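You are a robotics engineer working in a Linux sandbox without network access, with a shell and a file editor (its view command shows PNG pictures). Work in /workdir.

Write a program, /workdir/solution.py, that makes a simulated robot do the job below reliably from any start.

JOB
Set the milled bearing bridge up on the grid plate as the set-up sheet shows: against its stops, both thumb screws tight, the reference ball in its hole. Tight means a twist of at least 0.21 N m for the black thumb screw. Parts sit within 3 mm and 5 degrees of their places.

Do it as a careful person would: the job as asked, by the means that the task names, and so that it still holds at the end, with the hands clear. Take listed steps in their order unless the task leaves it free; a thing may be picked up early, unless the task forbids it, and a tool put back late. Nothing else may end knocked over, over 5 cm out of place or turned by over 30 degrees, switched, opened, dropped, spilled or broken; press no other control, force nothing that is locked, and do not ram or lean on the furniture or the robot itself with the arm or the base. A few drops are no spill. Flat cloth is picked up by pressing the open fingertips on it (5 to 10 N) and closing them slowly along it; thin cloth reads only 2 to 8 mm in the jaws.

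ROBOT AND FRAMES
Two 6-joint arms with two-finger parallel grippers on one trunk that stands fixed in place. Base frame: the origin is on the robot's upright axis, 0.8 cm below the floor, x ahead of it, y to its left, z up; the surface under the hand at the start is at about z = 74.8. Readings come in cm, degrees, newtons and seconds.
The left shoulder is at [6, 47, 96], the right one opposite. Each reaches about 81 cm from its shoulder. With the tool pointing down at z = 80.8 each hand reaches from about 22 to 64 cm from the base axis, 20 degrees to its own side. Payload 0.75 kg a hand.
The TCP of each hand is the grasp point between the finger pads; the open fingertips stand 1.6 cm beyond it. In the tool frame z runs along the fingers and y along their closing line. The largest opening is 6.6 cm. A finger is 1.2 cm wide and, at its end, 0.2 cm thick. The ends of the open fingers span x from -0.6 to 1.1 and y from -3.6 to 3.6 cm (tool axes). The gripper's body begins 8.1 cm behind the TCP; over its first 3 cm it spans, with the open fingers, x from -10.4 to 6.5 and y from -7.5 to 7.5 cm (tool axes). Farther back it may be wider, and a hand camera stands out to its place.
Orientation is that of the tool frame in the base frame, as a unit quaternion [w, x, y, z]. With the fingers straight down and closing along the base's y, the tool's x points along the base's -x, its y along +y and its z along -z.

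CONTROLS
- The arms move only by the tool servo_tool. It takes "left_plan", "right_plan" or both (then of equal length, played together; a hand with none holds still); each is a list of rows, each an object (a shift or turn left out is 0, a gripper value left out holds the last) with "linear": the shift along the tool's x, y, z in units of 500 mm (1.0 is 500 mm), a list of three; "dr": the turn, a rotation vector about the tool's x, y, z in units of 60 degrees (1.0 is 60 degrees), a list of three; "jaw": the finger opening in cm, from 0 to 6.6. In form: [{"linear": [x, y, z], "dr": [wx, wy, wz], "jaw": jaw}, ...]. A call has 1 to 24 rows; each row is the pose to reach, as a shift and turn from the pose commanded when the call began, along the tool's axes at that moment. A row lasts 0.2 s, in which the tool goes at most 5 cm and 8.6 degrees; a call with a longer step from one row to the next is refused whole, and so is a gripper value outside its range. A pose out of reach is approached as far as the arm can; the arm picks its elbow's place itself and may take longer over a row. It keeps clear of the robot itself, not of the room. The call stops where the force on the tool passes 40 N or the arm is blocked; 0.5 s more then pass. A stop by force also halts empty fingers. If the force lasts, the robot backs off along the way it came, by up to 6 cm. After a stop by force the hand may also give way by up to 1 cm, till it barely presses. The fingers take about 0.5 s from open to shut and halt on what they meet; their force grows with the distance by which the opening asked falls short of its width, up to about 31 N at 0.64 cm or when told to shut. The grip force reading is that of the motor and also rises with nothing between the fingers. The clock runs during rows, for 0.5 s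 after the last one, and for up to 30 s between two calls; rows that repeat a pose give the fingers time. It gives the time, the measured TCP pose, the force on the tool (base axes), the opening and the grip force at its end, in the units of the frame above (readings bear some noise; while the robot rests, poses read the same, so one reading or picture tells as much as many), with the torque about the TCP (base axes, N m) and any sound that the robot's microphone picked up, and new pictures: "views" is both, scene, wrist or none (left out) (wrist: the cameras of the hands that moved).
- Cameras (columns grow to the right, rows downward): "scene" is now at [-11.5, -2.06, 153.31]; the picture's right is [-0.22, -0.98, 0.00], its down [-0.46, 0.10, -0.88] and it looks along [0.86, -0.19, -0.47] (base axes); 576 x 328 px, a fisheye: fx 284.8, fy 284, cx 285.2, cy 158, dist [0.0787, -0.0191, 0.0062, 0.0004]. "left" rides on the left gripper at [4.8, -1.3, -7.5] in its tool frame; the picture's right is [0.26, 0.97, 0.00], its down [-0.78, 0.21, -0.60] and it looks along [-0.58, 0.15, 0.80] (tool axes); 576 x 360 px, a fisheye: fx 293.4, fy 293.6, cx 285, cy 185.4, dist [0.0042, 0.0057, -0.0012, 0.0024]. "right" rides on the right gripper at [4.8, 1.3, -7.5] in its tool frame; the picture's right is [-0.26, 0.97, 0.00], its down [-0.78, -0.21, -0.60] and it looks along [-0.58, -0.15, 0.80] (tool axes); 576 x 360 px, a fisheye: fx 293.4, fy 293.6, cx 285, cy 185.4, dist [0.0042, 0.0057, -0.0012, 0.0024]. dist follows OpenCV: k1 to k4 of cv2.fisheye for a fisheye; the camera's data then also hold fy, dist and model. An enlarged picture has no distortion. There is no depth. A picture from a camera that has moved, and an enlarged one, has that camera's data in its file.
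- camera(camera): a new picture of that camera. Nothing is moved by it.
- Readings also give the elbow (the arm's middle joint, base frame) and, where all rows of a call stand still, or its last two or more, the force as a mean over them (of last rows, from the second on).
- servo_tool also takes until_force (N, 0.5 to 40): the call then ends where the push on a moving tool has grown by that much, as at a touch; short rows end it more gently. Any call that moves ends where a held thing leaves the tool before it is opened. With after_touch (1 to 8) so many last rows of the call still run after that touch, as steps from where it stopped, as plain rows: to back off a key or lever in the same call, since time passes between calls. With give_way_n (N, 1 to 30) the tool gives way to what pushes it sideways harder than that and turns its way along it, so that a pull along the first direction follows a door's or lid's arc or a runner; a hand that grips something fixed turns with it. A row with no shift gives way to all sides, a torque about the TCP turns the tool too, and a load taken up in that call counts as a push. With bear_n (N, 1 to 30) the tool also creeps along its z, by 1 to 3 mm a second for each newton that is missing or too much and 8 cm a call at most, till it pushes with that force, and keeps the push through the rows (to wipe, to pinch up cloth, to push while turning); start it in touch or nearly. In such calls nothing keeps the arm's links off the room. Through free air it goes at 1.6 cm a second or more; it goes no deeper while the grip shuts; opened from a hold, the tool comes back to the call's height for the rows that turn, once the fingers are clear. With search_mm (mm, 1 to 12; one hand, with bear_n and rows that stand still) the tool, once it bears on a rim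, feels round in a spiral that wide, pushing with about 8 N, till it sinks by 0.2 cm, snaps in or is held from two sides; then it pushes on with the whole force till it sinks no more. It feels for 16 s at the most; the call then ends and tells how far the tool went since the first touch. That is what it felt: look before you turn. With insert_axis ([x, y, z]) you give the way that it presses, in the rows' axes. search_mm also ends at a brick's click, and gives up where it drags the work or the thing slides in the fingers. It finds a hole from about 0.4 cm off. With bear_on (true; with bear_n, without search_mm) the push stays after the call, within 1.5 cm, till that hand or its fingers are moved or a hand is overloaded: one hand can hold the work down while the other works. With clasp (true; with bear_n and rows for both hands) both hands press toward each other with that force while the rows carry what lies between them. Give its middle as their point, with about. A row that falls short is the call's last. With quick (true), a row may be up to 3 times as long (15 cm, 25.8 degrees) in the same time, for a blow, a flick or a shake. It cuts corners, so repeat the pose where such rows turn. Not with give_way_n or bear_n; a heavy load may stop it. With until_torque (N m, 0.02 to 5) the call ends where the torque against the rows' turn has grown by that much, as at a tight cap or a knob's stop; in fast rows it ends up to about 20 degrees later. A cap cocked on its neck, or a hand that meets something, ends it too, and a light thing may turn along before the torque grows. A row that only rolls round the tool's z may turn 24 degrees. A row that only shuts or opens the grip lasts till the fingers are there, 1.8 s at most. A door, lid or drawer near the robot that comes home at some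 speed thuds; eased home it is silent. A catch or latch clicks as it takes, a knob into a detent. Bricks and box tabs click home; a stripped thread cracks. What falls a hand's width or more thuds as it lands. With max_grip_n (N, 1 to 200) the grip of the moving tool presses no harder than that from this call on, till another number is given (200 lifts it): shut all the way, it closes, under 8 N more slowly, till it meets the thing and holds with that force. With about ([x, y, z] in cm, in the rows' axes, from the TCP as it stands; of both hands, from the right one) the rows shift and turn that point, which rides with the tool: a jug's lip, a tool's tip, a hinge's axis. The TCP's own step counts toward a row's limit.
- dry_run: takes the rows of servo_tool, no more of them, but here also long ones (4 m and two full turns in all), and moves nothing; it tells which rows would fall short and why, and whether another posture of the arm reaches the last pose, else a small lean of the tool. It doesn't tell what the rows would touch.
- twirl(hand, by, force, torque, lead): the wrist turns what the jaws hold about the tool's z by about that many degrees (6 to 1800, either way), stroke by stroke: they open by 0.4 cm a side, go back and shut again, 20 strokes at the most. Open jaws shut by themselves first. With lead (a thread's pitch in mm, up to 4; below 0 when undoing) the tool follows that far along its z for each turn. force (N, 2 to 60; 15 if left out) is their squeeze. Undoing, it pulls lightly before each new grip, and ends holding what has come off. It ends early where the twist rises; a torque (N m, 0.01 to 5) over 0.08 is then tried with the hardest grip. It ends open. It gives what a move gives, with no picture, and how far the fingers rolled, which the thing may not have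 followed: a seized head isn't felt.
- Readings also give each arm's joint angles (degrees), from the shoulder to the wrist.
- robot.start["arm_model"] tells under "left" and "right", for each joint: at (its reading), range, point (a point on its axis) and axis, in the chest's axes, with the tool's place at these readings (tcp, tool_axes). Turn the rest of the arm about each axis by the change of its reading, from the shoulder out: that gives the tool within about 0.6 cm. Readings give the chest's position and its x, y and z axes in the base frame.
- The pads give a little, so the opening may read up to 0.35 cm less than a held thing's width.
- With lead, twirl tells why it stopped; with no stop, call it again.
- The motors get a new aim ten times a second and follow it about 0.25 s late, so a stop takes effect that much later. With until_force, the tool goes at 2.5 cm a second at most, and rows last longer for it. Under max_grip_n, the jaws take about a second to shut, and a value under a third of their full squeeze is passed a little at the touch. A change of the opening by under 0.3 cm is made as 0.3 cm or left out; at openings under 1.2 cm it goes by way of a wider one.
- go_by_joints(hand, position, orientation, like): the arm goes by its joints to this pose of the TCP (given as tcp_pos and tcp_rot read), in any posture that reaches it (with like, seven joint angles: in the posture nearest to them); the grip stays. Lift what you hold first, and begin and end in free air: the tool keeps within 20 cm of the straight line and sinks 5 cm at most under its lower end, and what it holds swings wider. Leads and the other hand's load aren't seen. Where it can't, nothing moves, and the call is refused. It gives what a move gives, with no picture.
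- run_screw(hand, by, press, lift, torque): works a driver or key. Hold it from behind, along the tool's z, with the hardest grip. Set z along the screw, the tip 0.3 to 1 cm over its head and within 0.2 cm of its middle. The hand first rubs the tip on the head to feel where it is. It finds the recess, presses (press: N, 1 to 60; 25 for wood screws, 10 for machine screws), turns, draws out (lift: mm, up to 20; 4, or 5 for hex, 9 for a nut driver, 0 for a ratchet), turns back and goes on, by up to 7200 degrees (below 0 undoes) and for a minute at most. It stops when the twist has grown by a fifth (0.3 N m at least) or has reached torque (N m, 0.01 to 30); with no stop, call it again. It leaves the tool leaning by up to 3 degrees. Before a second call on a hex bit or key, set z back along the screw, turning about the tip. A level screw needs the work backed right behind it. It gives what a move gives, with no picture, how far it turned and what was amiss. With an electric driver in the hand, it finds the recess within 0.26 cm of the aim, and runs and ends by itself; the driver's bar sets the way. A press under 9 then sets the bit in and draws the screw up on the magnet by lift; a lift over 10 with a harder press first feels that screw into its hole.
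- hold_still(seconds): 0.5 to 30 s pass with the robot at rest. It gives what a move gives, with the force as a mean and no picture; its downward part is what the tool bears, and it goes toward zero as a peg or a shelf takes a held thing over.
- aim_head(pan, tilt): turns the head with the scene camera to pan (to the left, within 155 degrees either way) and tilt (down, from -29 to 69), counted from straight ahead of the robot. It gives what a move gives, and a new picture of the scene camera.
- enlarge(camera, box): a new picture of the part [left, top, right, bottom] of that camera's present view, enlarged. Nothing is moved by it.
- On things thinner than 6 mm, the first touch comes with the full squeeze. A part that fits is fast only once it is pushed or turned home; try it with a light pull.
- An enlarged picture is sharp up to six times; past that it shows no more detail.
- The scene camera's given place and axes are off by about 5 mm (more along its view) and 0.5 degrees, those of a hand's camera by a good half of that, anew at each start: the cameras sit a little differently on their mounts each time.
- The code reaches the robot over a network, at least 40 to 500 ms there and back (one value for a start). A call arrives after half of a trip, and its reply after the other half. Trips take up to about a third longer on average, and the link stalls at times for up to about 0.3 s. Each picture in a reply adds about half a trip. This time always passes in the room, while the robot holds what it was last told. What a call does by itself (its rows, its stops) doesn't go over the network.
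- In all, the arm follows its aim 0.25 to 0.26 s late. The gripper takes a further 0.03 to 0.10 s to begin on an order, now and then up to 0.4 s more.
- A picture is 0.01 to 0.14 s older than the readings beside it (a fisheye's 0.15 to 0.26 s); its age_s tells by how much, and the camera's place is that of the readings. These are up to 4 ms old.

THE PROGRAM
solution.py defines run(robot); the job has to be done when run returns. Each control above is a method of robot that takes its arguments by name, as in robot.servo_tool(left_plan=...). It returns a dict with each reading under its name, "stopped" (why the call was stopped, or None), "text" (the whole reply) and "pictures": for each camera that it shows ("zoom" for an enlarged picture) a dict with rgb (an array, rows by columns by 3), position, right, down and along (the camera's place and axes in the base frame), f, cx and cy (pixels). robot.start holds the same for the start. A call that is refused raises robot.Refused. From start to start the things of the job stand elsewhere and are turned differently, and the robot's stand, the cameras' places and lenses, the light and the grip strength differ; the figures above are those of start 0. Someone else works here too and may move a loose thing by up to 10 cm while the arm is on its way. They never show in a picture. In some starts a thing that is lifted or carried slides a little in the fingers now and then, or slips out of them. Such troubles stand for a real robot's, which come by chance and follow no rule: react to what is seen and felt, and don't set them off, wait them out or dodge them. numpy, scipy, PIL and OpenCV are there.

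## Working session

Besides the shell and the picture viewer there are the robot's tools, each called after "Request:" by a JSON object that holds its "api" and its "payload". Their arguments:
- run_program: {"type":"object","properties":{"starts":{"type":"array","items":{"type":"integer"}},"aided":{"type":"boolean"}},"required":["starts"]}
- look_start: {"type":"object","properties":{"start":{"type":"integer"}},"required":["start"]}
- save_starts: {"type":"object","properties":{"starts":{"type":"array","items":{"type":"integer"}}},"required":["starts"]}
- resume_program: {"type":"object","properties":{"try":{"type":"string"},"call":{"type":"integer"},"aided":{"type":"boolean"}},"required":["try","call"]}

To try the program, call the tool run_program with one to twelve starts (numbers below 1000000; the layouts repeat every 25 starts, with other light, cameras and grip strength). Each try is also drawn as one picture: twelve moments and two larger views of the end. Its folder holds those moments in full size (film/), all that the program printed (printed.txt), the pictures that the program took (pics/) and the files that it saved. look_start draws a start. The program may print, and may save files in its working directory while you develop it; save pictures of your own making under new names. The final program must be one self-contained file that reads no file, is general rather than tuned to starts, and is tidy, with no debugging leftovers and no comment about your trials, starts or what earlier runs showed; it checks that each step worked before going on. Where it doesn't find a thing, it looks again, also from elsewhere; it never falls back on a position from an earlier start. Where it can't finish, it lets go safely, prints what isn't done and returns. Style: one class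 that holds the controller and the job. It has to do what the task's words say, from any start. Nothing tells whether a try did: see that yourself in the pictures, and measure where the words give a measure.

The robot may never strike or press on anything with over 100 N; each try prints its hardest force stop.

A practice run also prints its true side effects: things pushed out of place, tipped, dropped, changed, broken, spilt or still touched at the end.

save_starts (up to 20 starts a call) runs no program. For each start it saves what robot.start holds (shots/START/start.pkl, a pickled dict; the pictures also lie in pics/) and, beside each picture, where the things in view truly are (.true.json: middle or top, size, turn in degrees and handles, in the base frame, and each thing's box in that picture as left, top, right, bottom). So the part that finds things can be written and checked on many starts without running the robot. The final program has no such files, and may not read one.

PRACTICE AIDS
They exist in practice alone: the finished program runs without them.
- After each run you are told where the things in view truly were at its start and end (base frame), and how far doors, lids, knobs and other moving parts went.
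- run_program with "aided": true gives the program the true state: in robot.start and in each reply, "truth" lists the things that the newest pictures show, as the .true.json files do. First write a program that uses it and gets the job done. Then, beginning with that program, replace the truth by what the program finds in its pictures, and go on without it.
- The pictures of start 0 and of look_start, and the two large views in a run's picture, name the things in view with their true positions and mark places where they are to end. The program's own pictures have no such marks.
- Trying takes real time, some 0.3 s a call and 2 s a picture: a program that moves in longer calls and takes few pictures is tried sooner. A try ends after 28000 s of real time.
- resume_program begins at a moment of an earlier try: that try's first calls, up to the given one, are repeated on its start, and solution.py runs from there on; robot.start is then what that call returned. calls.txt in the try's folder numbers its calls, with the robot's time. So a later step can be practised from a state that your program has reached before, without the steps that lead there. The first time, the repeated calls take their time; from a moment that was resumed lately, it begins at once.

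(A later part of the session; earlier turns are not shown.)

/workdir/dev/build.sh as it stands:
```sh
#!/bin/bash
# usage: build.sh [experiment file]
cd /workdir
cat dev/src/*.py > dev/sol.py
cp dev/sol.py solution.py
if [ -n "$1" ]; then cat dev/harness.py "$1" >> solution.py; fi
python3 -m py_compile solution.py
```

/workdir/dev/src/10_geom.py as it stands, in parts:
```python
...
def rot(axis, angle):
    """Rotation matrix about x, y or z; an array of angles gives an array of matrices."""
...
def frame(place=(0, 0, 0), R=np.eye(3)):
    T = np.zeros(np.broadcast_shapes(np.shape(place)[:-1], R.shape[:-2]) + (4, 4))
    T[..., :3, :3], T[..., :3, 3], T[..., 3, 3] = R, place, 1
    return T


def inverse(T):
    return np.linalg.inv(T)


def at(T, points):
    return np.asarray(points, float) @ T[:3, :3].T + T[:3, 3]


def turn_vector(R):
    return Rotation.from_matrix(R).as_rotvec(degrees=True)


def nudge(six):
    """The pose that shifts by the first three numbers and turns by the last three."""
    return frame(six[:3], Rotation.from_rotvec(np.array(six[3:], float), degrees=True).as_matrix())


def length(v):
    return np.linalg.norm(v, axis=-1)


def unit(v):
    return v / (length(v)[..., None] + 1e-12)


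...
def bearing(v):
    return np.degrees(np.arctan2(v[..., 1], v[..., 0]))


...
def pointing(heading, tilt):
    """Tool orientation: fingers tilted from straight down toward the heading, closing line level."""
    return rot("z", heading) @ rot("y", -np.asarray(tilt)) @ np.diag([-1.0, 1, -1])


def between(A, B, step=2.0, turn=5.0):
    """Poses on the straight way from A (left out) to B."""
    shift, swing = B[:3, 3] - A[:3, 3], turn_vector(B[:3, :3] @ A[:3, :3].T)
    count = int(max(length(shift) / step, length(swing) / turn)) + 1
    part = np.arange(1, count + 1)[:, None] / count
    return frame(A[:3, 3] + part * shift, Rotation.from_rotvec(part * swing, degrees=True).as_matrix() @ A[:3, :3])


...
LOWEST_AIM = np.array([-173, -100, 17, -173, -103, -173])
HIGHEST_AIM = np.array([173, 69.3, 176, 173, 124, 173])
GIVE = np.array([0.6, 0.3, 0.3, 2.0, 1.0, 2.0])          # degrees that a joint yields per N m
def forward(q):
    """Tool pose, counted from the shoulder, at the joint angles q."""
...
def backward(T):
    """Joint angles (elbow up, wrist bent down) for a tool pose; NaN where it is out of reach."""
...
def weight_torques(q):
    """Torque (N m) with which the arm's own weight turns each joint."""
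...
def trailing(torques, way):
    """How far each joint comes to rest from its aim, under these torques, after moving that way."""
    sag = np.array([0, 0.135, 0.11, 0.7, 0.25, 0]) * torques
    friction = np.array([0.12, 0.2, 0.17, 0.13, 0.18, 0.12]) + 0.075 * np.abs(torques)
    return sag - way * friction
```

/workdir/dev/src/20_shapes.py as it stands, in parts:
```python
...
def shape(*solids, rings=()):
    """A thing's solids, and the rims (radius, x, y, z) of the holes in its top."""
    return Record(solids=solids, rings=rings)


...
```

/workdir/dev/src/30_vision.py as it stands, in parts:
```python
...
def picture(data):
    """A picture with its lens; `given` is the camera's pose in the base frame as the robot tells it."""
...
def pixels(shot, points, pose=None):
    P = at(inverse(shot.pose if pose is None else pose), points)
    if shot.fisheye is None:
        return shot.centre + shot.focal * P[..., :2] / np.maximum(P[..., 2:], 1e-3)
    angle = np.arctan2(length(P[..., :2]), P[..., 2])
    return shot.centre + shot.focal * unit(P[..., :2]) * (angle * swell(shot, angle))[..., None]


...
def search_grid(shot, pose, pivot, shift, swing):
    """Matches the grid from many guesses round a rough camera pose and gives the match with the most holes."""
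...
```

View /tmp/m.png

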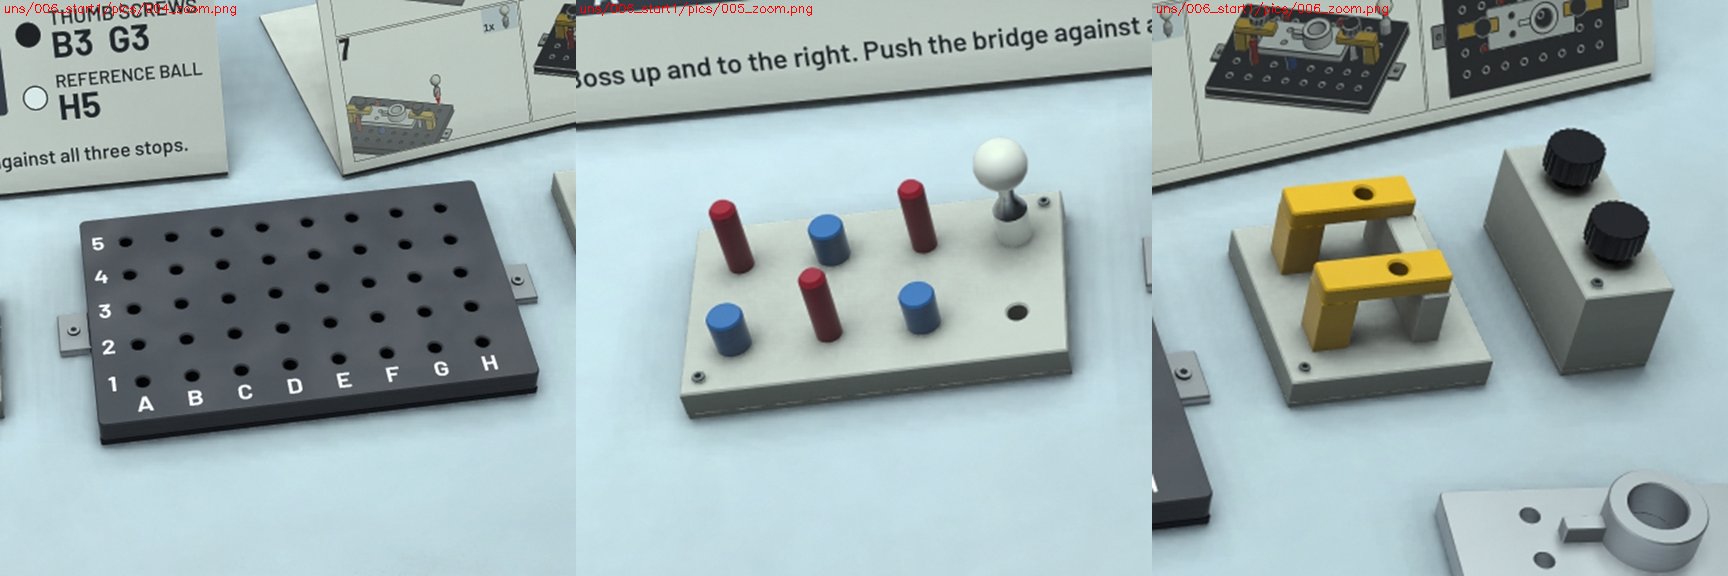

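View /workdir/start0/pics/000_scene.png

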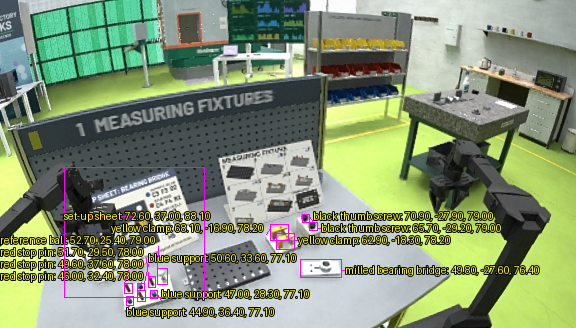

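View /workdir/runs/006_start1/film.png

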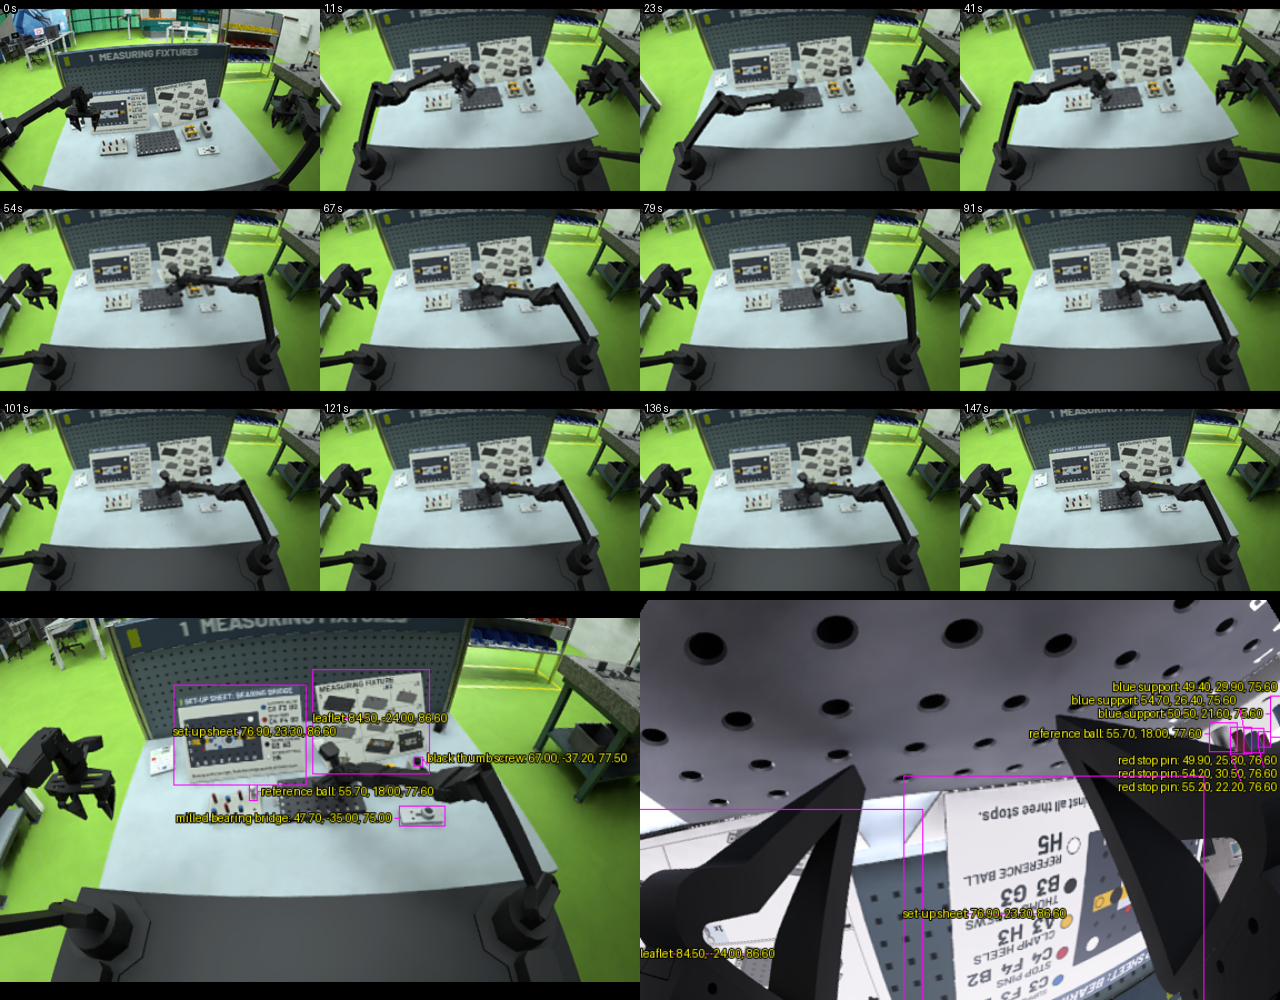

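```bash
cd /workdir && for f in dev/an1.py dev/an3.py dev/an4.py dev/an5.py; do echo "== $f"; cat $f; done; tail -60 runs/008_start1/solution.py; head -40 runs/008_start1/printed.txt | cut -c1-260; ls runs/003_start1/pics runs/005_start1/pics
```

```text
== dev/an1.py
from core import *
import sys
D=pickle.load(open('runs/006_start1/log.pkl','rb'))
def holepts(Tpc,c=0.1):
    d=HOLES-Tpc[:3,3]; hd=np.linalg.norm(d[:,:2],axis=1,keepdims=True); t=np.abs(d[:,2:])/hd
    sh=(np.minimum(c/t,c)+c/t)/2
    P=HOLES.copy(); P[:,:2]-=d[:,:2]/hd*sh
    return P,t[:,0]
def fit(pic,Tpc,piv,tols=(14,8,4,2.5)):
    B,A=blobs(pic.rgb)
    for tol in tols:
        P,t=holepts(Tpc); uv=pic.px(at(inv(Tpc),P))
        dd=np.linalg.norm(uv[:,None]-B[None],axis=2); j=dd.argmin(1); ok=(dd.min(1)<tol)&(t>0.25)&(dd.argmin(0)[j]==np.arange(40))
        mk=lambda x: frame(piv+x[:3],rv(x[3:]))@frame(-piv)@Tpc
        f=lambda x: np.r_[(pic.px(at(inv(mk(x)),P[ok]))-B[j[ok]]).ravel(),x*0.1]
        s=least_squares(f,np.zeros(6),loss='soft_l1',f_scale=0.5); Tpc=mk(s.x)
    return Tpc,ok.sum(),np.sqrt(np.mean(s.fun[:-6]**2))
Tbp=frame([57.1,-3.4,75.3],rot('z',-83))
z=[e for e in D['log'] if e['name']=='enlarge'][0]
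pic=Pic(z['r']['pictures']['zoom'])
Tpc,n,e=fit(pic,inv(Tbp)@pic.T,np.zeros(3),(20,10,5,2))
Tbp2=pic.T@inv(Tpc); print('plate',Tbp2[:3,3],vr(Tbp2[:3,:3]@rot('z',83)),n,e)
for e in D['log']:
    for h in ('left','right'):
        if h in e['r'].get('pictures',{}):
            pic=Pic(e['r']['pictures'][h]); T=readT(e['r'],h)
            X=inv(T)@pic.T
            best=None
            for k in range(12):
                piv=at(inv(Tbp),T[:3,3])
                T0=inv(Tbp)@pic.T
                if k: T0=frame(piv+np.random.randn(3)*0.4,rv(np.random.randn(3)*2))@frame(-piv)@T0
                try: r=fit(pic,T0,piv)
                except Exception as ex: continue
                if best is None or np.isnan(best[2]) or r[1]-r[2]*3>best[1]-best[2]*3: best=r
            Tpc,n,er=best
            Tt=Tbp@Tpc@inv(X)
            if n<8: continue
            qc=ik(h,frame(*e['cmd'][h])); qr=ik(h,T); qt=ik(h,Tt)
            print(h[0],n,'%.2f'%er,'dp',Tt[:3,3]-T[:3,3],'dR',vr(T[:3,:3].T@Tt[:3,:3]),'true-read',qt-qr,'read-cmd',qr-qc)
== dev/an3.py
from core import *
import sys
from mont import mont
D=pickle.load(open('runs/007_start1/log.pkl','rb'))
off=np.array([-1.15,-.46,1.03,2.7,-.55,1.9])
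ims=[];k=0
for e in D['log']:
    h='right'
    if 'right_tcp_pos' in e['r']:
        q=readq(e['r'],h)
        if k>=6: print(e['name'][:5],e['r']['time_s'],e['cmd'][h][0],e['r']['right_tcp_pos'],q)
    if e['name']=='enlarge':
        pic=Pic(e['r']['pictures']['zoom']); T=inv(pic.T)@fk(h,q+off)
        ax=0 if k<3 else 1
        S,z0,a0=(30,-22,-13) if k%3<2 else (65,-9,-6)
        zz,aa=np.meshgrid(np.arange(780)/S+z0,np.arange(780)/S+a0)
        P=np.zeros(zz.shape+(3,)); P[...,2]=zz; P[...,ax]=aa
        uv=pic.px(at(T,P)).astype(np.float32)
        im=cv2.remap((255*(pic.rgb[...,::-1]/255.)**0.5).astype(np.uint8),uv[...,0],uv[...,1],cv2.INTER_CUBIC)
        st=2 if S==30 else 1
        for a in range(-22,14,st):
            for b in range(-22,14,st):
                cv2.circle(im,(int((a-z0)*S),int((b-a0)*S)),3 if a==0 or b==0 else 1,(0,0,255),-1)
        ims.append(im); k+=1
        print(inv(T)[:3,3])
mont([ims[i] for i in (1,2,3,5)],2,'/tmp/m1.png')
== dev/an4.py
from core import *
for s in (1,2,4,9):
    D=pickle.load(open(f'runs/008_start{s}/fric.pkl','rb'))
    for h in ('left','right'):
      for rep in (0,1):
        X=[d for d in D if d[0]==h and d[1]==rep]
        e=np.array([d[3]-d[2] for d in X]); sg=np.array([d[4] for d in X]); g=np.array([grav(d[3]) for d in X])
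        o=''
        for j in range(6):
            A=np.c_[g[:,j],-sg[:,j]] if j else -sg[:,:1]
            if j in (1,2,4): A=np.c_[A,-sg[:,j]*abs(g[:,j])]
            x=np.linalg.lstsq(A,e[:,j],rcond=None)[0]
            o+=' | '+' '.join('%.3f'%v for v in x)+' (%.2f)'%np.std(A@x-e[:,j])
        print(s,h[0],rep,o)
D=pickle.load(open(f'runs/008_start1/fric.pkl','rb'))
for d in sorted([d for d in D if d[0]=='right' and d[1]==0],key=lambda d:(d[4][1],d[3][1])): print(d[3],d[4],d[3]-d[2],grav(d[3])[1:])
== dev/an5.py
import sol, pickle, time
from sol import *
np.set_printoptions(suppress=True,linewidth=200,precision=2)
D=pickle.load(open('runs/006_start1/log.pkl','rb'))
Tbp=frame([57.1,-3.4,75.3],rot('z',-83))
k=0
for e in D['log']:
    for h,p in e['r'].get('pictures',{}).items():
        if h=='scene': continue
        s=picture(p); t=time.time()
        piv=at(inverse(Tbp),e['r'][h+'_tcp_pos']) if h!='zoom' else np.zeros(3)
        m=search_grid(s,inverse(Tbp)@s.given,piv,[.5]*3,[2.5]*3)
        if m: print(h,m.used.sum(),'%.2f'%m.error,(m.pose-inverse(Tbp)@s.given)[:3,3],np.sqrt(np.diag(m.spread)),'%.1f'%(time.time()-t))
        else: print(h,None)
        k+=1
    if k>32: break
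    up=np.degrees(np.arctan2(w[2],r)+np.arccos((a*a+d*d-FORE**2)/(2*a*d)))
    b=np.degrees(np.arctan2(UP[0],UP[2]))
    q1=90-b-up; q2=180+b-np.degrees(np.arccos((a*a+FORE**2-d*d)/(2*a*FORE)))
    M=(rot('z',q0)@rot('y',q1+q2-90)).T@T[:3,:3]@E0.T
    q4=np.degrees(np.arccos(np.clip(M[0,0],-1,1)))
    q3=np.degrees(np.arctan2(M[1,0],-M[2,0])); q5=np.degrees(np.arctan2(M[0,1],M[0,2]))
    return np.array([q0,q1,q2,q3,q4,q5])
def readq(r,h):
    q=np.array(r[h+'_joint angles'])[[0,1,3,4,5,6]]
    return q*([-1,1,1,-1,1,-1] if h=='left' else 1)
def readT(r,h): return frame(r[h+'_tcp_pos'],q2R(r[h+'_tcp_rot']))
HOLES=np.array([[3*(i-3.5),3*(j-2),0] for i in range(8) for j in range(5)])
def blobs(rgb):
    g=cv2.GaussianBlur(rgb.astype(np.float32).mean(2),(0,0),0.7)
    bg=cv2.morphologyEx(g,cv2.MORPH_CLOSE,cv2.getStructuringElement(cv2.MORPH_ELLIPSE,(41,41)))
    bg=np.minimum(bg,cv2.medianBlur(np.clip(g,0,255).astype(np.uint8),61).astype(np.float32)*1.3)
    m=(g<0.4*bg).astype(np.uint8)
    n,L,st,c=cv2.connectedComponentsWithStats(m)
    H,W=g.shape
    ok=[i for i in range(1,n) if 6<=st[i,4]<2500 and st[i,0]>0 and st[i,1]>0 and st[i,0]+st[i,2]<W and st[i,1]+st[i,3]<H]
    return c[ok],st[ok,4]
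def jac(h,q):
    T=fk(h,q); J=np.zeros((6,6))
    for i in range(6):
        d=np.zeros(6); d[i]=1e-3; T2=fk(h,q+d)
        J[:3,i]=(T2[:3,3]-T[:3,3])/1e-3; J[3:,i]=vr(T2[:3,:3]@T[:3,:3].T)/1e-3
    return J
def tau(h,q,r):
    J=jac(h,q); J[:3]*=0.01*180/np.pi
    return J.T@np.r_[r[h+'_wrist_force'],r[h+'_ft_torque']]
def run(robot):
    d=Dev(robot); rng=np.random.default_rng(0); out=[]
    c={}
    for h,s in (('left',1),('right',-1)):
        d.jump(h,[35,s*47,105],toolR(0,20)); c[h]=ik(h,frame(*d.cmd[h]))
    def go(Q):
        kw={}
        for h in Q:
            T0=inv(fk(h,c[h])); rows=[]
            for q in Q[h]:
                T=T0@fk(h,q); rows.append(dict(linear=(T[:3,3]/50).tolist(),dr=(vr(T[:3,:3])/60).tolist()))
            kw[h+'_plan']=rows; c[h]=Q[h][-1]
        return robot.servo_tool(**kw)
    for k in range(14):
        tgt={}
        for h,s in (('left',1),('right',-1)):
            while True:
                r=rng.uniform(28,74); az=s*rng.uniform(50,70); tilt=rng.uniform(0,50)
                T=frame(SH[h]+[r*np.cos(np.radians(az)),r*np.sin(np.radians(az)),rng.uniform(-8,-3)],toolR(az+rng.uniform(-40,40),tilt))
                q=ik(h,T)
                if q is not None and q[1]<64 and q[2]>32 and 15<q[4]<100: break
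            tgt[h]=q
        go({h:[c[h]+(tgt[h]-c[h])*t for t in np.linspace(0,1,25)[1:]] for h in c})
        for rep in range(2):
            sg={h:rng.choice([-1,1],6) for h in c}
            for sign in (1,-1):
                amp=np.array([1,2.2,1.6,1.5,1.5,1.5]); n=(8,3)[rep]
                r=go({h:[c[h]+(tgt[h]+sign*sg[h]*amp-c[h])*(1-(1-t)**2) for t in np.linspace(0,1,n+1)[1:]] for h in c})
                for h in c: out.append((h,rep,c[h],readq(r,h),sign*sg[h],r[h+'_wrist_force'],r['stopped']))
    pickle.dump(out,open('fric.pkl','wb'))
runs/003_start1/pics:
000_left.json
000_left.png
000_right.json
000_right.png
000_scene.json
000_scene.png

runs/005_start1/pics:
000_left.json
000_left.png
000_right.json
000_right.png
000_scene.json
000_scene.png
002_scene.json
002_scene.png
003_zoom.json
003_zoom.png
004_zoom.json
004_zoom.png
005_zoom.json
005_zoom.png
006_scene.json
006_scene.png
009_zoom.json
009_zoom.png
```

```bash
cd /workdir && python3 - <<'E'
import pickle
d=pickle.load(open('runs/006_start1/log.pkl','rb'))
print(d['start'].keys())
print(d['start']['arm_model']['left'])
for l in d['log'][:12]:
    print(l['name'],l['tag'],{k:(v if k not in('left_plan','right_plan') else len(v)) for k,v in l['kw'].items()})
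r=d['log'][10]['r']; print(r.keys()); print(r['text']); print({k:v for k,v in list(r['pictures'].values())[0].items() if k!='rgb'})
E
```

```text
dict_keys(['stopped', 'text', 'time_s', 'left_tcp_pos', 'left_tcp_rot', 'left_wrist_force', 'left_ft_torque', 'left_finger_gap', 'left_finger_force', 'left_joint angles', 'left_elbow', 'right_tcp_pos', 'right_tcp_rot', 'right_wrist_force', 'right_ft_torque', 'right_finger_gap', 'right_finger_force', 'right_joint angles', 'right_elbow', 'chest position', 'chest axes', 'head pan, tilt', 'truth', 'pictures', 'arm_model'])
{'at': [29.52, 2.78, 0.0, 88.25, 0.06, 89.96, 29.36], 'range': [[-175.0, 175.0], [-104.0, 70.0], [0.0, 0.0], [2.0, 178.0], [-175.0, 175.0], [-105.0, 126.0], [-175.0, 175.0]], 'point': [[6.0, 47.0, -4.81], [6.0, 47.0, 0.0], [6.0, 47.0, 0.0], [12.44, 43.35, 29.68], [29.84, 33.5, 29.32], [38.54, 28.57, 29.14], [38.38, 28.65, 18.66]], 'axis': [[0.0, 0.0, -1.0], [0.4927, 0.8702, 0.0], [0.0, 0.0, 0.0], [0.4927, 0.8702, 0.0], [-0.8701, 0.4926, 0.018], [0.4927, 0.8702, -0.0011], [0.0156, -0.0075, 0.9999]], 'slides': [False, False, False, False, False, False, False], 'tcp': [38.24, 28.72, 9.16], 'tool_axes': [[-0.9999, 0.0019, 0.0148], [0.002, 1.0, 0.0075], [-0.0148, 0.0075, -0.9999]]}
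go_by_joints  {'hand': 'left', 'position': [25.0, 45.0, 105.0], 'orientation': [0.0, 0.0, 1.0, 0.0]}
go_by_joints  {'hand': 'right', 'position': [25.0, -47.0, 105.0], 'orientation': [0.0, 0.0, 1.0, 0.0]}
aim_head  {'pan': -2, 'tilt': 47}
enlarge  {'camera': 'scene', 'box': [236, 108, 336, 208]}
enlarge  {'camera': 'scene', 'box': [176, 134, 246, 204]}
enlarge  {'camera': 'scene', 'box': [323, 111, 393, 181]}
go_by_joints  {'hand': 'left', 'position': [45.955845049535306, 5.306768082361746, 91.3], 'orientation': [0.19996412934205787, 0.37361230700898823, 0.9019798986506, -0.08282785436160814]}
servo_tool  {'left_plan': 6, 'views': 'wrist'}
servo_tool  {'left_plan': 5, 'views': 'wrist'}
servo_tool  {'left_plan': 5, 'views': 'wrist'}
servo_tool  {'left_plan': 6, 'views': 'wrist'}
servo_tool  {'left_plan': 5, 'views': 'wrist'}
dict_keys(['stopped', 'text', 'time_s', 'left_tcp_pos', 'left_tcp_rot', 'left_wrist_force', 'left_mean force', 'left_ft_torque', 'left_finger_gap', 'left_finger_force', 'left_joint angles', 'left_elbow', 'right_tcp_pos', 'right_tcp_rot', 'right_wrist_force', 'right_mean force', 'right_ft_torque', 'right_finger_gap', 'right_finger_force', 'right_joint angles', 'right_elbow', "left joints allow a turn about the tool's z of", 'chest position', 'chest axes', 'head pan, tilt', 'truth', 'pictures'])
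time_s: 16.9
left_tcp_pos: [53.15, 2.58, 82.56]
left_tcp_rot: [0.266, 0.363, 0.886, -0.111]
left_wrist_force: [-3.8, 5.4, 3.6]
left_mean force: [-2.41, 2.12, 3.7]
left_ft_torque: [0.22, 0.13, -0.05]
left_finger_gap: 6.6
left_finger_force: 0.0
left_joint angles: [42.9, 48.4, 0.0, 65.7, 2.1, 32.5, -3.2]
left_elbow: [25.29, 28.99, 111.5]
right_tcp_pos: [25.13, -47.06, 104.75]
right_tcp_rot: [-0.005, 0.002, 1.0, 0.0]
right_wrist_force: [7.2, -0.8, 3.7]
right_mean force: [7.74, -0.81, 3.38]
right_ft_torque: [0.05, -0.23, 0.04]
right_finger_gap: 6.6
right_finger_force: 0.0
right_joint angles: [-0.2, -31.6, 0.0, 121.5, 0.0, 90.7, 0.0]
right_elbow: [-4.7, -46.98, 124.71]
left joints allow a turn about the tool's z of: [170.0, -180.0]
chest position: [-0.02, 0.0, 96.0]
chest axes: [[1.0, 0.0, 0.0], [0.0, 1.0, 0.0], [0.0, 0.0, 1.0]]
head pan, tilt: [-2.1, 47.0]
{'position': array([46.47,  7.43, 86.08]), 'right': array([ 0.5262,  0.8376, -0.147 ]), 'down': array([ 0.374 , -0.0727,  0.9246]), 'along': array([ 0.7637, -0.5415, -0.3515]), 'f': 293.4, 'cx': 285.0, 'cy': 185.4, 'fy': 293.6, 'dist': array([ 0.0042,  0.0057, -0.0012,  0.0024]), 'model': 'fisheye', 'age_s': 0.22}
```

```bash
cd /workdir && cat > dev/src/50_control.py <<'E'

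# ---------------------------------------------------------------- the controller and the job

class Setback(Exception):
    """A step did not work; it may be tried again."""


OPEN = 6.6


class SetUp:
    def __init__(self, robot):
        self.robot = robot
        self.arms = [Record(name=name, side=side, root=np.eye(4), offset=np.zeros(6), flex=np.zeros(6), fix=np.eye(4),
                            shoulder=np.add(robot.start["chest position"], robot.start["arm_model"][name]["point"][1]),
                            way=np.ones(6, int), bias=np.zeros((3, 6)), aim=None, jaw=OPEN, held=None, views=[])
                     for name, side in (("left", 1), ("right", -1))]
        self.note(robot.start)
        for arm in self.arms:
            arm.mount = arm.told_mount = inverse(arm.told) @ picture(robot.start["pictures"][arm.name]).given

    # ------------------------------------------------------------ readings

    def call(self, control, **arguments):
        reply = getattr(self.robot, control)(**arguments)
        self.note(reply)
        return reply

    def note(self, reply):
        for arm in self.arms:
            if f"{arm.name}_tcp_pos" in reply:
                w, *xyz = reply[f"{arm.name}_tcp_rot"]
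                arm.told = frame(reply[f"{arm.name}_tcp_pos"], Rotation.from_quat([*xyz, w]).as_matrix())
                arm.q = backward(frame(-arm.shoulder) @ arm.told)
                arm.gap = reply[f"{arm.name}_finger_gap"]
                arm.wrench = np.r_[reply[f"{arm.name}_wrist_force"], reply[f"{arm.name}_ft_torque"]]

    def tool(self, arm, q=None):
        """Where the tool truly is when the joints read q."""
        q = arm.q if q is None else q
        return arm.fix @ arm.root @ forward(q + arm.offset + arm.flex * weight_torques(q))

    def joints(self, arm, T):
        """What the joints read when the tool truly is at T."""
        q = backward(inverse(arm.fix @ arm.root) @ T) - arm.offset
        return q - arm.flex * weight_torques(q)

    # ------------------------------------------------------------ moving

    def jump(self, arm, q):
        """Sends the arm to the aim q by an absolute order, so that its aim is known afterwards."""
        T = frame(arm.shoulder) @ forward(q)
        like = np.insert(q * [-arm.side, 1, 1, -arm.side, 1, -arm.side], 2, 0)
        self.call("go_by_joints", hand=arm.name, position=T[:3, 3].tolist(), like=like.tolist(),
                  orientation=np.roll(Rotation.from_matrix(T[:3, :3]).as_quat(), 1).tolist())
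        arm.aim = np.array(q, float)

    def play(self, arm, rows, **options):
        """Runs rows of joint aims and jaw openings."""
        steps, last = [], arm.aim
        for aim, jaw in rows:
            aim = np.clip(aim, LOWEST_AIM, HIGHEST_AIM)
            step = inverse(forward(last)) @ forward(aim)
            count = int(max(length(step[:3, 3]) / 4.5, length(turn_vector(step[:3, :3])) / 7.5)) + 1
            steps += [(last + (aim - last) * (k + 1) / count, jaw) for k in range(count)]
            last = aim
        for first in range(0, len(steps), 24):
            part = steps[first:first + 24]
            moves = inverse(forward(arm.aim)) @ forward(np.array([aim for aim, _ in part]))
            plan = [{"linear": (T[:3, 3] / 50).tolist(), "dr": (turn_vector(T[:3, :3]) / 60).tolist(), "jaw": float(jaw)}
                    for T, (_, jaw) in zip(moves, part)]
            reply = self.call("servo_tool", **{f"{arm.name}_plan": plan}, **options)
            arm.aim, arm.jaw = part[-1]
            if reply["stopped"]:
                arm.aim = arm.q - trailing(weight_torques(arm.q), 0)
                raise Setback(f"the {arm.name} arm was stopped: {reply['stopped']}")

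    def aim_for(self, arm, q):
        return q - trailing(weight_torques(q), arm.way) + arm.bias[arm.way, range(6)]

    def rows_along(self, arm, path, start, jaw):
        """Rows that lead the joints along the path, each aimed ahead by its sag and its friction."""
        rows = []
        for last, q in zip([start, *path], path):
            before = arm.way
            arm.way = np.where(np.abs(q - last) > 0.004, np.sign(q - last), before).astype(int)
            if not rows and (arm.way != before).any():
                rows.append((self.aim_for(arm, last), jaw))
            rows.append((self.aim_for(arm, q), jaw))
        return rows

    def drive(self, arm, path, jaw=None, free=True):
        """Follows a path of joint angles. In free air, what is missed at the end trims later aims."""
        if np.isnan(path).any():
            raise Setback(f"a pose is out of the {arm.name} arm's reach")
        start = arm.q
        self.play(arm, self.rows_along(arm, path, start, arm.jaw if jaw is None else jaw))
        if free:
            missed = np.where(np.abs(path[-1] - start) > 0.03, path[-1] - arm.q, 0)
            arm.bias[arm.way, range(6)] = np.clip(arm.bias[arm.way, range(6)] + 0.7 * missed, -0.7, 0.7)

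    def glide(self, arm, T, pace=0.6, **options):
        """Moves the tool straight to T, by about pace cm a row."""
        self.drive(arm, self.joints(arm, between(self.tool(arm), T, pace, 4 * pace)), **options)

    def swing(self, arm, q, **options):
        """Moves the joints evenly to q."""
        poses = forward(np.linspace(arm.q, q, 11))
        steps = inverse(poses[:-1]) @ poses[1:]
        count = max(length(steps[:, :3, 3]).sum() / 2.2, length(turn_vector(steps[:, :3, :3])).sum() / 4.5,
                    np.abs(q - arm.q).max() / 8)
        self.drive(arm, arm.q + (q - arm.q) * eased(int(count) + 3), **options)

    def jacobian(self, arm, point):
        """Shift of a point of the tool and the tool's turn, for one degree at each joint."""
        T, moved = self.tool(arm) @ frame(point), self.tool(arm, arm.q + 0.01 * np.eye(6)) @ frame(point)
        return np.c_[moved[:, :3, 3] - T[:3, 3], turn_vector(moved[:, :3, :3] @ T[:3, :3].T)].T / 0.01

    def miss(self, arm, T, point):
        now = self.tool(arm)
        return np.r_[at(T, point) - at(now, point), turn_vector(T[:3, :3] @ now[:3, :3].T)]

    def settle(self, arm, T, point, across=0.04, height=0.15):
        """Brings a point of the tool to where pose T has it. The wrist takes up what is too fine for the big joints."""
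        allowed = np.array([across, across, height, 1, 1, 1])
        for _ in range(6):
            miss = self.miss(arm, T, point) / allowed
            if length(miss[:2]) < 1 and np.abs(miss).max() < 1:
                return
            J = self.jacobian(arm, point) / allowed[:, None]
            used = np.abs(np.linalg.lstsq(J, miss, rcond=None)[0]) > [0.15, 0.15, 0.25, 0, 0, 0]
            used[2] |= abs(miss[2]) > 1
            step = np.zeros(6)
            step[used] = np.linalg.solve(J[:, used].T @ J[:, used] + 0.05 * np.eye(used.sum()), J[:, used].T @ miss)
            self.drive(arm, arm.q + step * eased(2))

    def yielding(self, arm, point, force, twist=0.0):
        """How far past the joints' angles to aim so that the point pushes with this force and twists about the upright."""
        J = self.jacobian(arm, point)
        return GIVE * (np.degrees(J[:3].T @ force) / 100 + J[5] * twist)
E
cat > dev/src/60_see.py <<'E'

    # ------------------------------------------------------------ looking with the hands

    def snap(self, arm):
        shot = picture(self.call("camera", camera=arm.name)["pictures"][arm.name])
        shot.camera, shot.pose = arm.name, self.tool(arm) @ arm.mount
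        return shot

    def zoom(self, shot, points, border=8):
        """An enlarged picture of the part of this view that shows the points."""
        spots = pixels(shot, points)
        size = np.array(shot.rgb.shape[1::-1])
        side = int(np.clip(np.ptp(spots, axis=0).max() + 2 * border, 96, size[1]))
        corner = np.clip((spots.min(0) + spots.max(0) - side) / 2, 0, size - side).astype(int)
        close = picture(self.call("enlarge", camera=shot.camera, box=[*corner.tolist(), *(corner + side).tolist()])["pictures"]["zoom"])
        close.camera, close.pose = shot.camera, shot.pose @ frame(R=shot.given[:3, :3].T @ close.given[:3, :3])
        return close

    def calibrate(self, arm):
        """Fits the arm's stand, its joints' errors and its camera's seat to all its views of the grid."""
        q = np.array([view.q for view in arm.views])
        seen = inverse(np.array([view.pose for view in arm.views]))
        floor = np.diag([0.015] * 3 + [0.05] * 3) ** 2
        weights = inverse(np.linalg.cholesky(np.array([view.spread + floor for view in arm.views])))
        doubt = np.r_[0.8, 0.8, 0.8, 0.1, 0.1, 0.6, 1, 1, 1, 3, 3, 3, 0, 0.05, 0.05, 0.2, 0.2, 0, [0.3] * 6]

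        def misfit(x):
            stand, arm.offset, arm.flex, seat = (x * doubt).reshape(4, 6)
            arm.root, arm.mount = nudge(stand) @ self.base @ frame(arm.shoulder), arm.told_mount @ nudge(seat)
            left = seen @ self.tool(arm, q) @ arm.mount
            return np.r_[(weights @ np.c_[left[:, :3, 3], turn_vector(left[:, :3, :3])][..., None]).ravel(), x]

        arm.fix = np.eye(4)
        return length(misfit(least_squares(misfit, np.zeros(24)).x)[:-24].reshape(-1, 6))

    def learn_arm(self, arm):
        """Looks at the empty plate from several sides to learn where this hand truly goes."""
        arm.root = self.base @ frame(arm.shoulder)
        outward = bearing(-arm.root[:3, 3])
        for swerve, tilt, roll, distance in ((0, 10, 0, 24), (35, 12, 0, 25), (-35, 12, 0, 25), (0, 22, 0, 36),
                                             (0, 15, 45, 24), (0, 15, -45, 24), (0, 25, 0, 15)):
            R = pointing(outward + swerve, tilt) @ rot("z", roll)
            camera = frame(R=R) @ arm.mount
            T = frame(-at(camera, [0, -0.12 * distance, distance]), R)
            T[2, 3] = max(T[2, 3], 11)
            for _ in range(12):
                if comfort(self.joints(arm, T)) > 0:
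                    break
                T[:2, 3] += 1.5 * unit(arm.root[:2, 3] - T[:2, 3])
            else:
                continue
            self.swing(arm, self.joints(arm, T), jaw=OPEN)
            shot = self.snap(arm)
            doubt = 0.4 if arm.views else 1
            match = search_grid(shot, shot.pose, self.tool(arm)[:3, 3], [0.6 * doubt] * 3, [2.5 * doubt] * 3)
            if match and match.used.sum() >= 18:
                match.q = arm.q
                arm.views.append(match)
                print(arm.name, match.used.sum(), match.error, self.calibrate(arm))
E
python3 - <<'E'
import re
p='/workdir/dev/src/10_geom.py'; s=open(p).read()
s=s.replace('''def between(A, B, step=2.0, turn=5.0):
    """Poses on the straight way from A (left out) to B."""
    shift, swing = B[:3, 3] - A[:3, 3], turn_vector(B[:3, :3] @ A[:3, :3].T)
    count = int(max(length(shift) / step, length(swing) / turn)) + 1
    part = np.arange(1, count + 1)[:, None] / count
''','''def eased(count):
    """A column of fractions up to 1 that sets off and arrives gently."""
    return (1 - np.cos(np.linspace(0, np.pi, count + 1)[1:, None])) / 2


def between(A, B, step, turn):
    """Poses on the straight way from A (left out) to B."""
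    shift, swing = B[:3, 3] - A[:3, 3], turn_vector(B[:3, :3] @ A[:3, :3].T)
    part = eased(int(max(length(shift) / step, length(swing) / turn)) + 2)
''')
s+='''

def comfort(q):
    """Degrees left to the nearest joint limit, the stretched elbow or the straight wrist; below 0 if there are none."""
    margins = np.minimum(q - [-150, -60, 24, -140, 16, -160], [150, 66, 150, 140, 115, 160] - q)
    return np.nan_to_num(margins, nan=-99).min(-1)
'''
open(p,'w').write(s)
E
cat > dev/harness.py <<'E'

# ================= development harness
import pickle, time, traceback, copy, builtins
np.set_printoptions(suppress=True, linewidth=220, precision=2)
class Logged:
    def __init__(s, robot, n0=0): s.robot=robot; s.start=robot.start; s.Refused=robot.Refused; s.log=[]; s.n=n0; s.last=dict(robot.start); s.tag=''
    def __getattr__(s, name):
        def f(**kw):
            r=getattr(s.robot,name)(**kw); s.n+=1; s.last.update(r)
            s.log.append(dict(name=name,kw=kw,r={k:v for k,v in r.items() if k!='pictures'},n=s.n,tag=s.tag))
            extra=[l for l in r['text'].split('\n') if not l.startswith(('time_s','left_','right_','chest','head pan','left joints','right joints'))]
            if (extra and name=='servo_tool') or r['stopped']: print('   #%d'%s.n,name,r['stopped'],extra)
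            return r
        return f
KEEP=[]
def keep(tag,job,**kw):
    def small(v):
        if isinstance(v,(list,tuple)): return [small(x) for x in v]
        if hasattr(v,'rgb'):
            v=copy.copy(v); v.rgb=v.rgb.astype(np.uint8); v.__dict__.pop('cache',None)
        return copy.deepcopy(v)
    KEEP.append(dict(tag=tag,n=job.robot.n,**{k:small(v) for k,v in kw.items()}))
def checkpoint(job,name):
    d={k:v for k,v in job.__dict__.items() if k!='robot'}
    pickle.dump((job.robot.n,d),open('cp_%s.pkl'%name,'wb')); print('CHECKPOINT',name,'call',job.robot.n,'t',job.robot.last['time_s'])
def restore(robot,path,cls=None):
    n,d=pickle.load(open(path,'rb')); job=object.__new__(cls or SetUp); job.__dict__.update(d); job.robot=Logged(robot,n); job.note(robot.start); return job
def dump(job): pickle.dump(dict(log=job.robot.log,keep=KEEP,state={k:v for k,v in job.__dict__.items() if k!='robot'}),open('log.pkl','wb'))
def state(job,arm,tag='',T=None,point=(0,0,0)):
    r=job.robot.last; now=job.tool(arm)
    print('#%d'%job.robot.n,tag,'at',at(now,point),'miss' if T is not None else '',job.miss(arm,T,point) if T is not None else '','gap',arm.gap,r[arm.name+'_finger_force'],'F',job.base[:3,:3]@arm.wrench[:3],'M',job.base[:3,:3]@arm.wrench[3:],'aim-q',arm.aim-arm.q)
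E
cat > dev/e1.py <<'E'
def run(robot):
    job=SetUp(Logged(robot))
    try:
        job.base=inverse(frame([57.1,-3.4,75.3],rot('z',-83)))
        L,R=job.arms
        PARK=np.array([0,-30,118,0,90,0.])
        for a in job.arms: job.jump(a,PARK)
        for a in job.arms:
            job.learn_arm(a)
            print(a.offset,a.flex,(a.root@inverse(job.base@frame(a.shoulder)))[:3,3],a.mount[:3,3])
            job.swing(a,PARK)
        checkpoint(job,'cal')
        for a,pts in ((L,[(-21.4,1.2,3),(-25.6,-3.6,1),(-29.8,-3.6,2)]),(R,[(23.4,-0.1,2.5),(34.8,-0.2,4.5),(30.2,-13.2,-0.5)])):
            for p in pts:
                out=bearing(np.array(p)-a.root[:3,3])
                for sw,tilt in ((-40,25),(40,25),(0,-15)):
                    Rr=pointing(out+sw,tilt)
                    T=frame(np.array(p)-at(frame(R=Rr)@a.mount,[0,-2,15]),Rr); T[2,3]=max(T[2,3],9)
                    q=job.joints(a,T)
                    if comfort(q)<0: print('skip',p,sw); continue
                    job.swing(a,q); state(job,a,'view',T)
                    s=job.snap(a); z=job.zoom(s,np.array(p)+np.array(list(product((-1,1),repeat=3)))*(2.5 if p[2]>0 else 4))
                    keep('view',job,shots=[s,z],p=p)
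            job.swing(a,PARK)
    except Exception: traceback.print_exc(); print(traceback.format_exc())
    dump(job)
E
dev/build.sh dev/e1.py
```

```text
(no output)
```

Request:
{"api": "run_program", "payload": {"starts": [1], "aided": true}}

```text
start 1: the program ran to its end; ended at 202 s after 83 calls; force stops 0; side effects: none; picture: runs/010_start1/film.png
truly, at the start (base frame, cm): blue support middle [49.4, 29.9, 75.6], turned -83.0 degrees; red stop pin middle [49.9, 25.8, 76.6], turned -83.0 degrees; blue support middle [50.5, 21.6, 75.6], turned -83.0 degrees; red stop pin middle [54.2, 30.5, 76.6], turned -83.0 degrees; blue support middle [54.7, 26.4, 75.6], turned -83.0 degrees; red stop pin middle [55.2, 22.2, 76.6], turned -83.0 degrees; reference ball middle [55.7, 18.0, 77.6], turned -83.0 degrees; milled bearing bridge middle [47.7, -35.0, 75.0], turned -89.0 degrees; yellow clamp middle [60.3, -26.6, 76.7], turned -83.0 degrees; yellow clamp middle [65.6, -25.9, 76.7], turned -83.0 degrees; black thumb screw middle [61.7, -37.8, 77.5], turned -83.0 degrees; black thumb screw middle [67.0, -37.2, 77.5], turned -83.0 degrees; set-up sheet middle [76.9, 23.3, 86.6], turned -83.0 degrees
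truly, at the end (base frame, cm): blue support middle [49.4, 29.9, 75.6], turned -83.0 degrees; red stop pin middle [49.9, 25.8, 76.6], turned -83.0 degrees; blue support middle [50.5, 21.6, 75.6], turned -83.0 degrees; red stop pin middle [54.2, 30.5, 76.6], turned -83.0 degrees; blue support middle [54.7, 26.4, 75.6], turned -83.0 degrees; red stop pin middle [55.2, 22.2, 76.6], turned -83.0 degrees; reference ball middle [55.7, 18.0, 77.6], turned -83.0 degrees; milled bearing bridge middle [47.7, -35.0, 75.0], turned -89.0 degrees; yellow clamp middle [60.3, -26.6, 76.7], turned -83.0 degrees; yellow clamp middle [65.6, -25.9, 76.7], turned -83.0 degrees; black thumb screw middle [61.7, -37.8, 77.5], turned -83.0 degrees; black thumb screw middle [67.0, -37.2, 77.5], turned -83.0 degrees
-0.36 -0.05] gap 6.6 0.1 F [-10.91  -9.24   0.4 ] M [ 0.04 -0.34 -0.04] aim-q [-0.02 -0.37 -0.99  0.11 -0.03 -0.11]
skip (-21.4, 1.2, 3) 0
#43 view at [-29.61  -5.59   9.08] miss [-0.18  0.04 -0.08 -0.25 -0.08  0.16] gap 6.6 0.1 F [ 5.96 12.47 -4.4 ] M [ 0.12  0.08 -0.07] aim-q [ 0.21 -1.68  0.09 -0.58 -0.22  0.66]
#46 view at [-24.44  -8.01   8.99] miss [ 0.04 -0.06  0.01 -0.09 -0.1  -0.17] gap 6.6 0.1 F [-8.72 -7.8   1.4 ] M [ 0.02 -0.32 -0.06] aim-q [-0.06 -0.43 -0.75 -0.03 -0.07  0.07]
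#49 view at [-25.2   -4.79   9.09] miss [-0.11  0.04 -0.09 -0.24  0.28  0.4 ] gap 6.6 0.0 F [-11.73 -16.8   -0.5 ] M [ 0.28 -0.08 -0.02] aim-q [ 0.24 -0.24 -1.14 -0.26  0.42  0.3 ]
#52 view at [-33.82  -5.87   8.84] miss [-0.02  0.03  0.16  0.04  0.25 -0.14] gap 6.6 0.0 F [ 5.24 12.35 -4.8 ] M [-0.27  0.05 -0.23] aim-q [ 0.16 -1.77 -0.12  0.15  0.04 -0.11]
#55 view at [-28.34  -7.88   8.93] miss [ 0.04 -0.09  0.07  0.1   0.07 -0.08] gap 6.6 0.1 F [-4.64 -4.17  0.1 ] M [-0.05 -0.11  0.06] aim-q [-0.24 -0.31 -0.88  0.22  0.33 -0.2 ]
#58 view at [-29.52  -4.73   9.03] miss [ 0.09  0.01 -0.03 -0.43 -0.37  0.12] gap 6.6 0.0 F [ -8.47 -13.97   0.1 ] M [ 0.36 -0.05  0.03] aim-q [ 0.3  -0.13 -1.36 -0.33  0.67  0.23]
#62 view at [20.82 -3.89  8.84] miss [ 0.09  0.06  0.16  0.62  0.57 -0.13] gap 6.6 0.0 F [  4.95 -11.39   2.4 ] M [-0.21 -0.05 -0.15] aim-q [-0.04 -0.7  -0.07 -0.44 -0.82  0.32]
#65 view at [26.78 -3.14  8.85] miss [-0.15 -0.05  0.15 -0.33  0.23  0.11] gap 6.6 0.1 F [-1.1  10.71 -5.7 ] M [ 0.15 -0.14 -0.01] aim-q [-0.25 -1.99 -0.33  0.56  0.08 -0.29]
skip (23.4, -0.1, 2.5) 0
#68 view at [31.64 -3.32  9.14] miss [-0.02 -0.04 -0.14 -0.23  0.16  0.05] gap 6.6 0.1 F [-3.61 10.01 -4.6 ] M [0.04 0.12 0.07] aim-q [-0.03 -1.82 -0.26 -0.09  0.16 -0.06]
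#71 view at [37.53 -3.85  8.95] miss [-0.17 -0.02  0.05 -0.25 -0.25  0.24] gap 6.6 0.0 F [ 1.75 11.77 -5.5 ] M [ 0.1  -0.16  0.03] aim-q [ 0.02 -1.83 -0.45 -0.05  0.19  0.17]
skip (34.8, -0.2, 4.5) 0
#74 view at [ 27.4  -16.58   9.  ] miss [ 0.03 -0.13 -0.   -0.1   0.14  0.36] gap 6.6 0.1 F [-5.57 10.46 -4.9 ] M [-0.2  -0.14 -0.24] aim-q [-0.1  -1.61 -0.01  0.1  -0.16 -0.52]
#77 view at [ 33.12 -16.55   9.07] miss [ 0.05  0.01 -0.07  0.13  0.02  0.23] gap 6.6 0.0 F [-0.51  8.12 -5.8 ] M [ 0.09 -0.14  0.04] aim-q [-0.2  -1.37 -0.08  0.42 -0.15 -0.68]
#80 view at [ 29.85 -14.14   8.96] miss [-0.12  0.18  0.04  0.46 -0.45 -0.36] gap 6.6 0.2 F [  3.   -12.46   0.4 ] M [ 0.28  0.17 -0.03] aim-q [ 0.2  -0.45 -0.46 -0.08  0.07  0.47]
```

```bash
cd /workdir && head -24 runs/010_start1/printed.txt | cut -c1-220; python3 dev/mont.py 5 0.66 /tmp/m.png runs/010_start1/pics/*zoom.png; cat dev/mont.py
```

```text
left 36 0.09535137484489246 [0.08]
left 31 0.1363028628190856 [1.09 1.55]
left 38 0.0917801334847086 [1.67 2.28 1.37]
left 36 0.08355638498711995 [1.57 2.54 1.38 0.75]
left 40 0.08357790233956724 [1.4  2.71 1.55 1.01 1.77]
left 30 0.10586621469534176 [1.33 3.02 1.71 1.   1.59 1.61]
left 31 0.10698155171153917 [1.34 3.18 1.67 0.98 1.54 1.59 0.88]
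[-0.69 -0.02  0.39  2.27 -0.65 -3.38] [-0.   -0.   -0.02  0.07 -0.04  0.  ] [ 0.35 -0.08 -0.21] [ 4.85 -1.09 -7.43]
right 30 0.08629991061730412 [0.06]
right 39 0.10387193285661311 [0.78 0.72]
right 31 0.11516378530190197 [1.58 0.89 0.83]
right 37 0.08594770555824627 [1.64 1.01 1.01 0.74]
right 34 0.08716301608552335 [1.75 1.05 1.05 0.73 0.85]
right 39 0.08834205500371436 [1.81 1.27 1.11 0.94 0.74 1.06]
right 30 0.09930986343728374 [1.69 1.59 1.03 0.92 1.   1.29 1.87]
[-0.81  0.01 -0.36  2.26  0.54  2.33] [ 0.   -0.   -0.   -0.06  0.02  0.  ] [ 0.31 -0.04 -0.26] [ 4.9   1.28 -7.49]
CHECKPOINT cal call 36 t 100.5
#37 view at [-25.59  -0.49   9.29] miss [-0.02 -0.22 -0.29 -0.2   0.12 -0.34] gap 6.6 0.1 F [ -6.83 -12.96   1.  ] M [-0.05 -0.03  0.  ] aim-q [-0.13 -0.5  -0.55 -0.41 -0.46  0.54]
#40 view at [-20.39  -3.41   9.01] miss [ 0.14  0.13 -0.01  0.01 -0.36 -0.05] gap 6.6 0.1 F [-10.91  -9.24   0.4 ] M [ 0.04 -0.34 -0.04] aim-q [-0.02 -0.37 -0.99  0.11 -0.03 -0.11]
skip (-21.4, 1.2, 3) 0
#43 view at [-29.61  -5.59   9.08] miss [-0.18  0.04 -0.08 -0.25 -0.08  0.16] gap 6.6 0.1 F [ 5.96 12.47 -4.4 ] M [ 0.12  0.08 -0.07] aim-q [ 0.21 -1.68  0.09 -0.58 -0.22  0.66]
#46 view at [-24.44  -8.01   8.99] miss [ 0.04 -0.06  0.01 -0.09 -0.1  -0.17] gap 6.6 0.1 F [-8.72 -7.8   1.4 ] M [ 0.02 -0.32 -0.06] aim-q [-0.06 -0.43 -0.75 -0.03 -0.07  0.07]
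#49 view at [-25.2   -4.79   9.09] miss [-0.11  0.04 -0.09 -0.24  0.28  0.4 ] gap 6.6 0.0 F [-11.73 -16.8   -0.5 ] M [ 0.28 -0.08 -0.02] aim-q [ 0.24 -0.24 -1.14 -0.26  0.42  0.3 ]
#52 view at [-33.82  -5.87   8.84] miss [-0.02  0.03  0.16  0.04  0.25 -0.14] gap 6.6 0.0 F [ 5.24 12.35 -4.8 ] M [-0.27  0.05 -0.23] aim-q [ 0.16 -1.77 -0.12  0.15  0.04 -0.11]
import sys, cv2, numpy as np
def mont(files, cols, out, scale=1.0, label=True):
    ims=[]
    for f in files:
        im=cv2.imread(f) if isinstance(f,str) else f
        if scale!=1: im=cv2.resize(im,None,fx=scale,fy=scale,interpolation=cv2.INTER_CUBIC if scale>1 else cv2.INTER_AREA)
        if label and isinstance(f,str): cv2.putText(im,f[-32:],(3,12),0,0.4,(0,0,255),1)
        ims.append(im)
    h=max(i.shape[0] for i in ims); w=max(i.shape[1] for i in ims)
    rows=(len(ims)+cols-1)//cols
    M=np.zeros((rows*h,cols*w,3),np.uint8)
    for k,i in enumerate(ims):
        M[(k//cols)*h:(k//cols)*h+i.shape[0],(k%cols)*w:(k%cols)*w+i.shape[1]]=i
    cv2.imwrite(out,M)
if __name__=='__main__':
    mont(sys.argv[4:],int(sys.argv[1]),sys.argv[3],float(sys.argv[2]))
```

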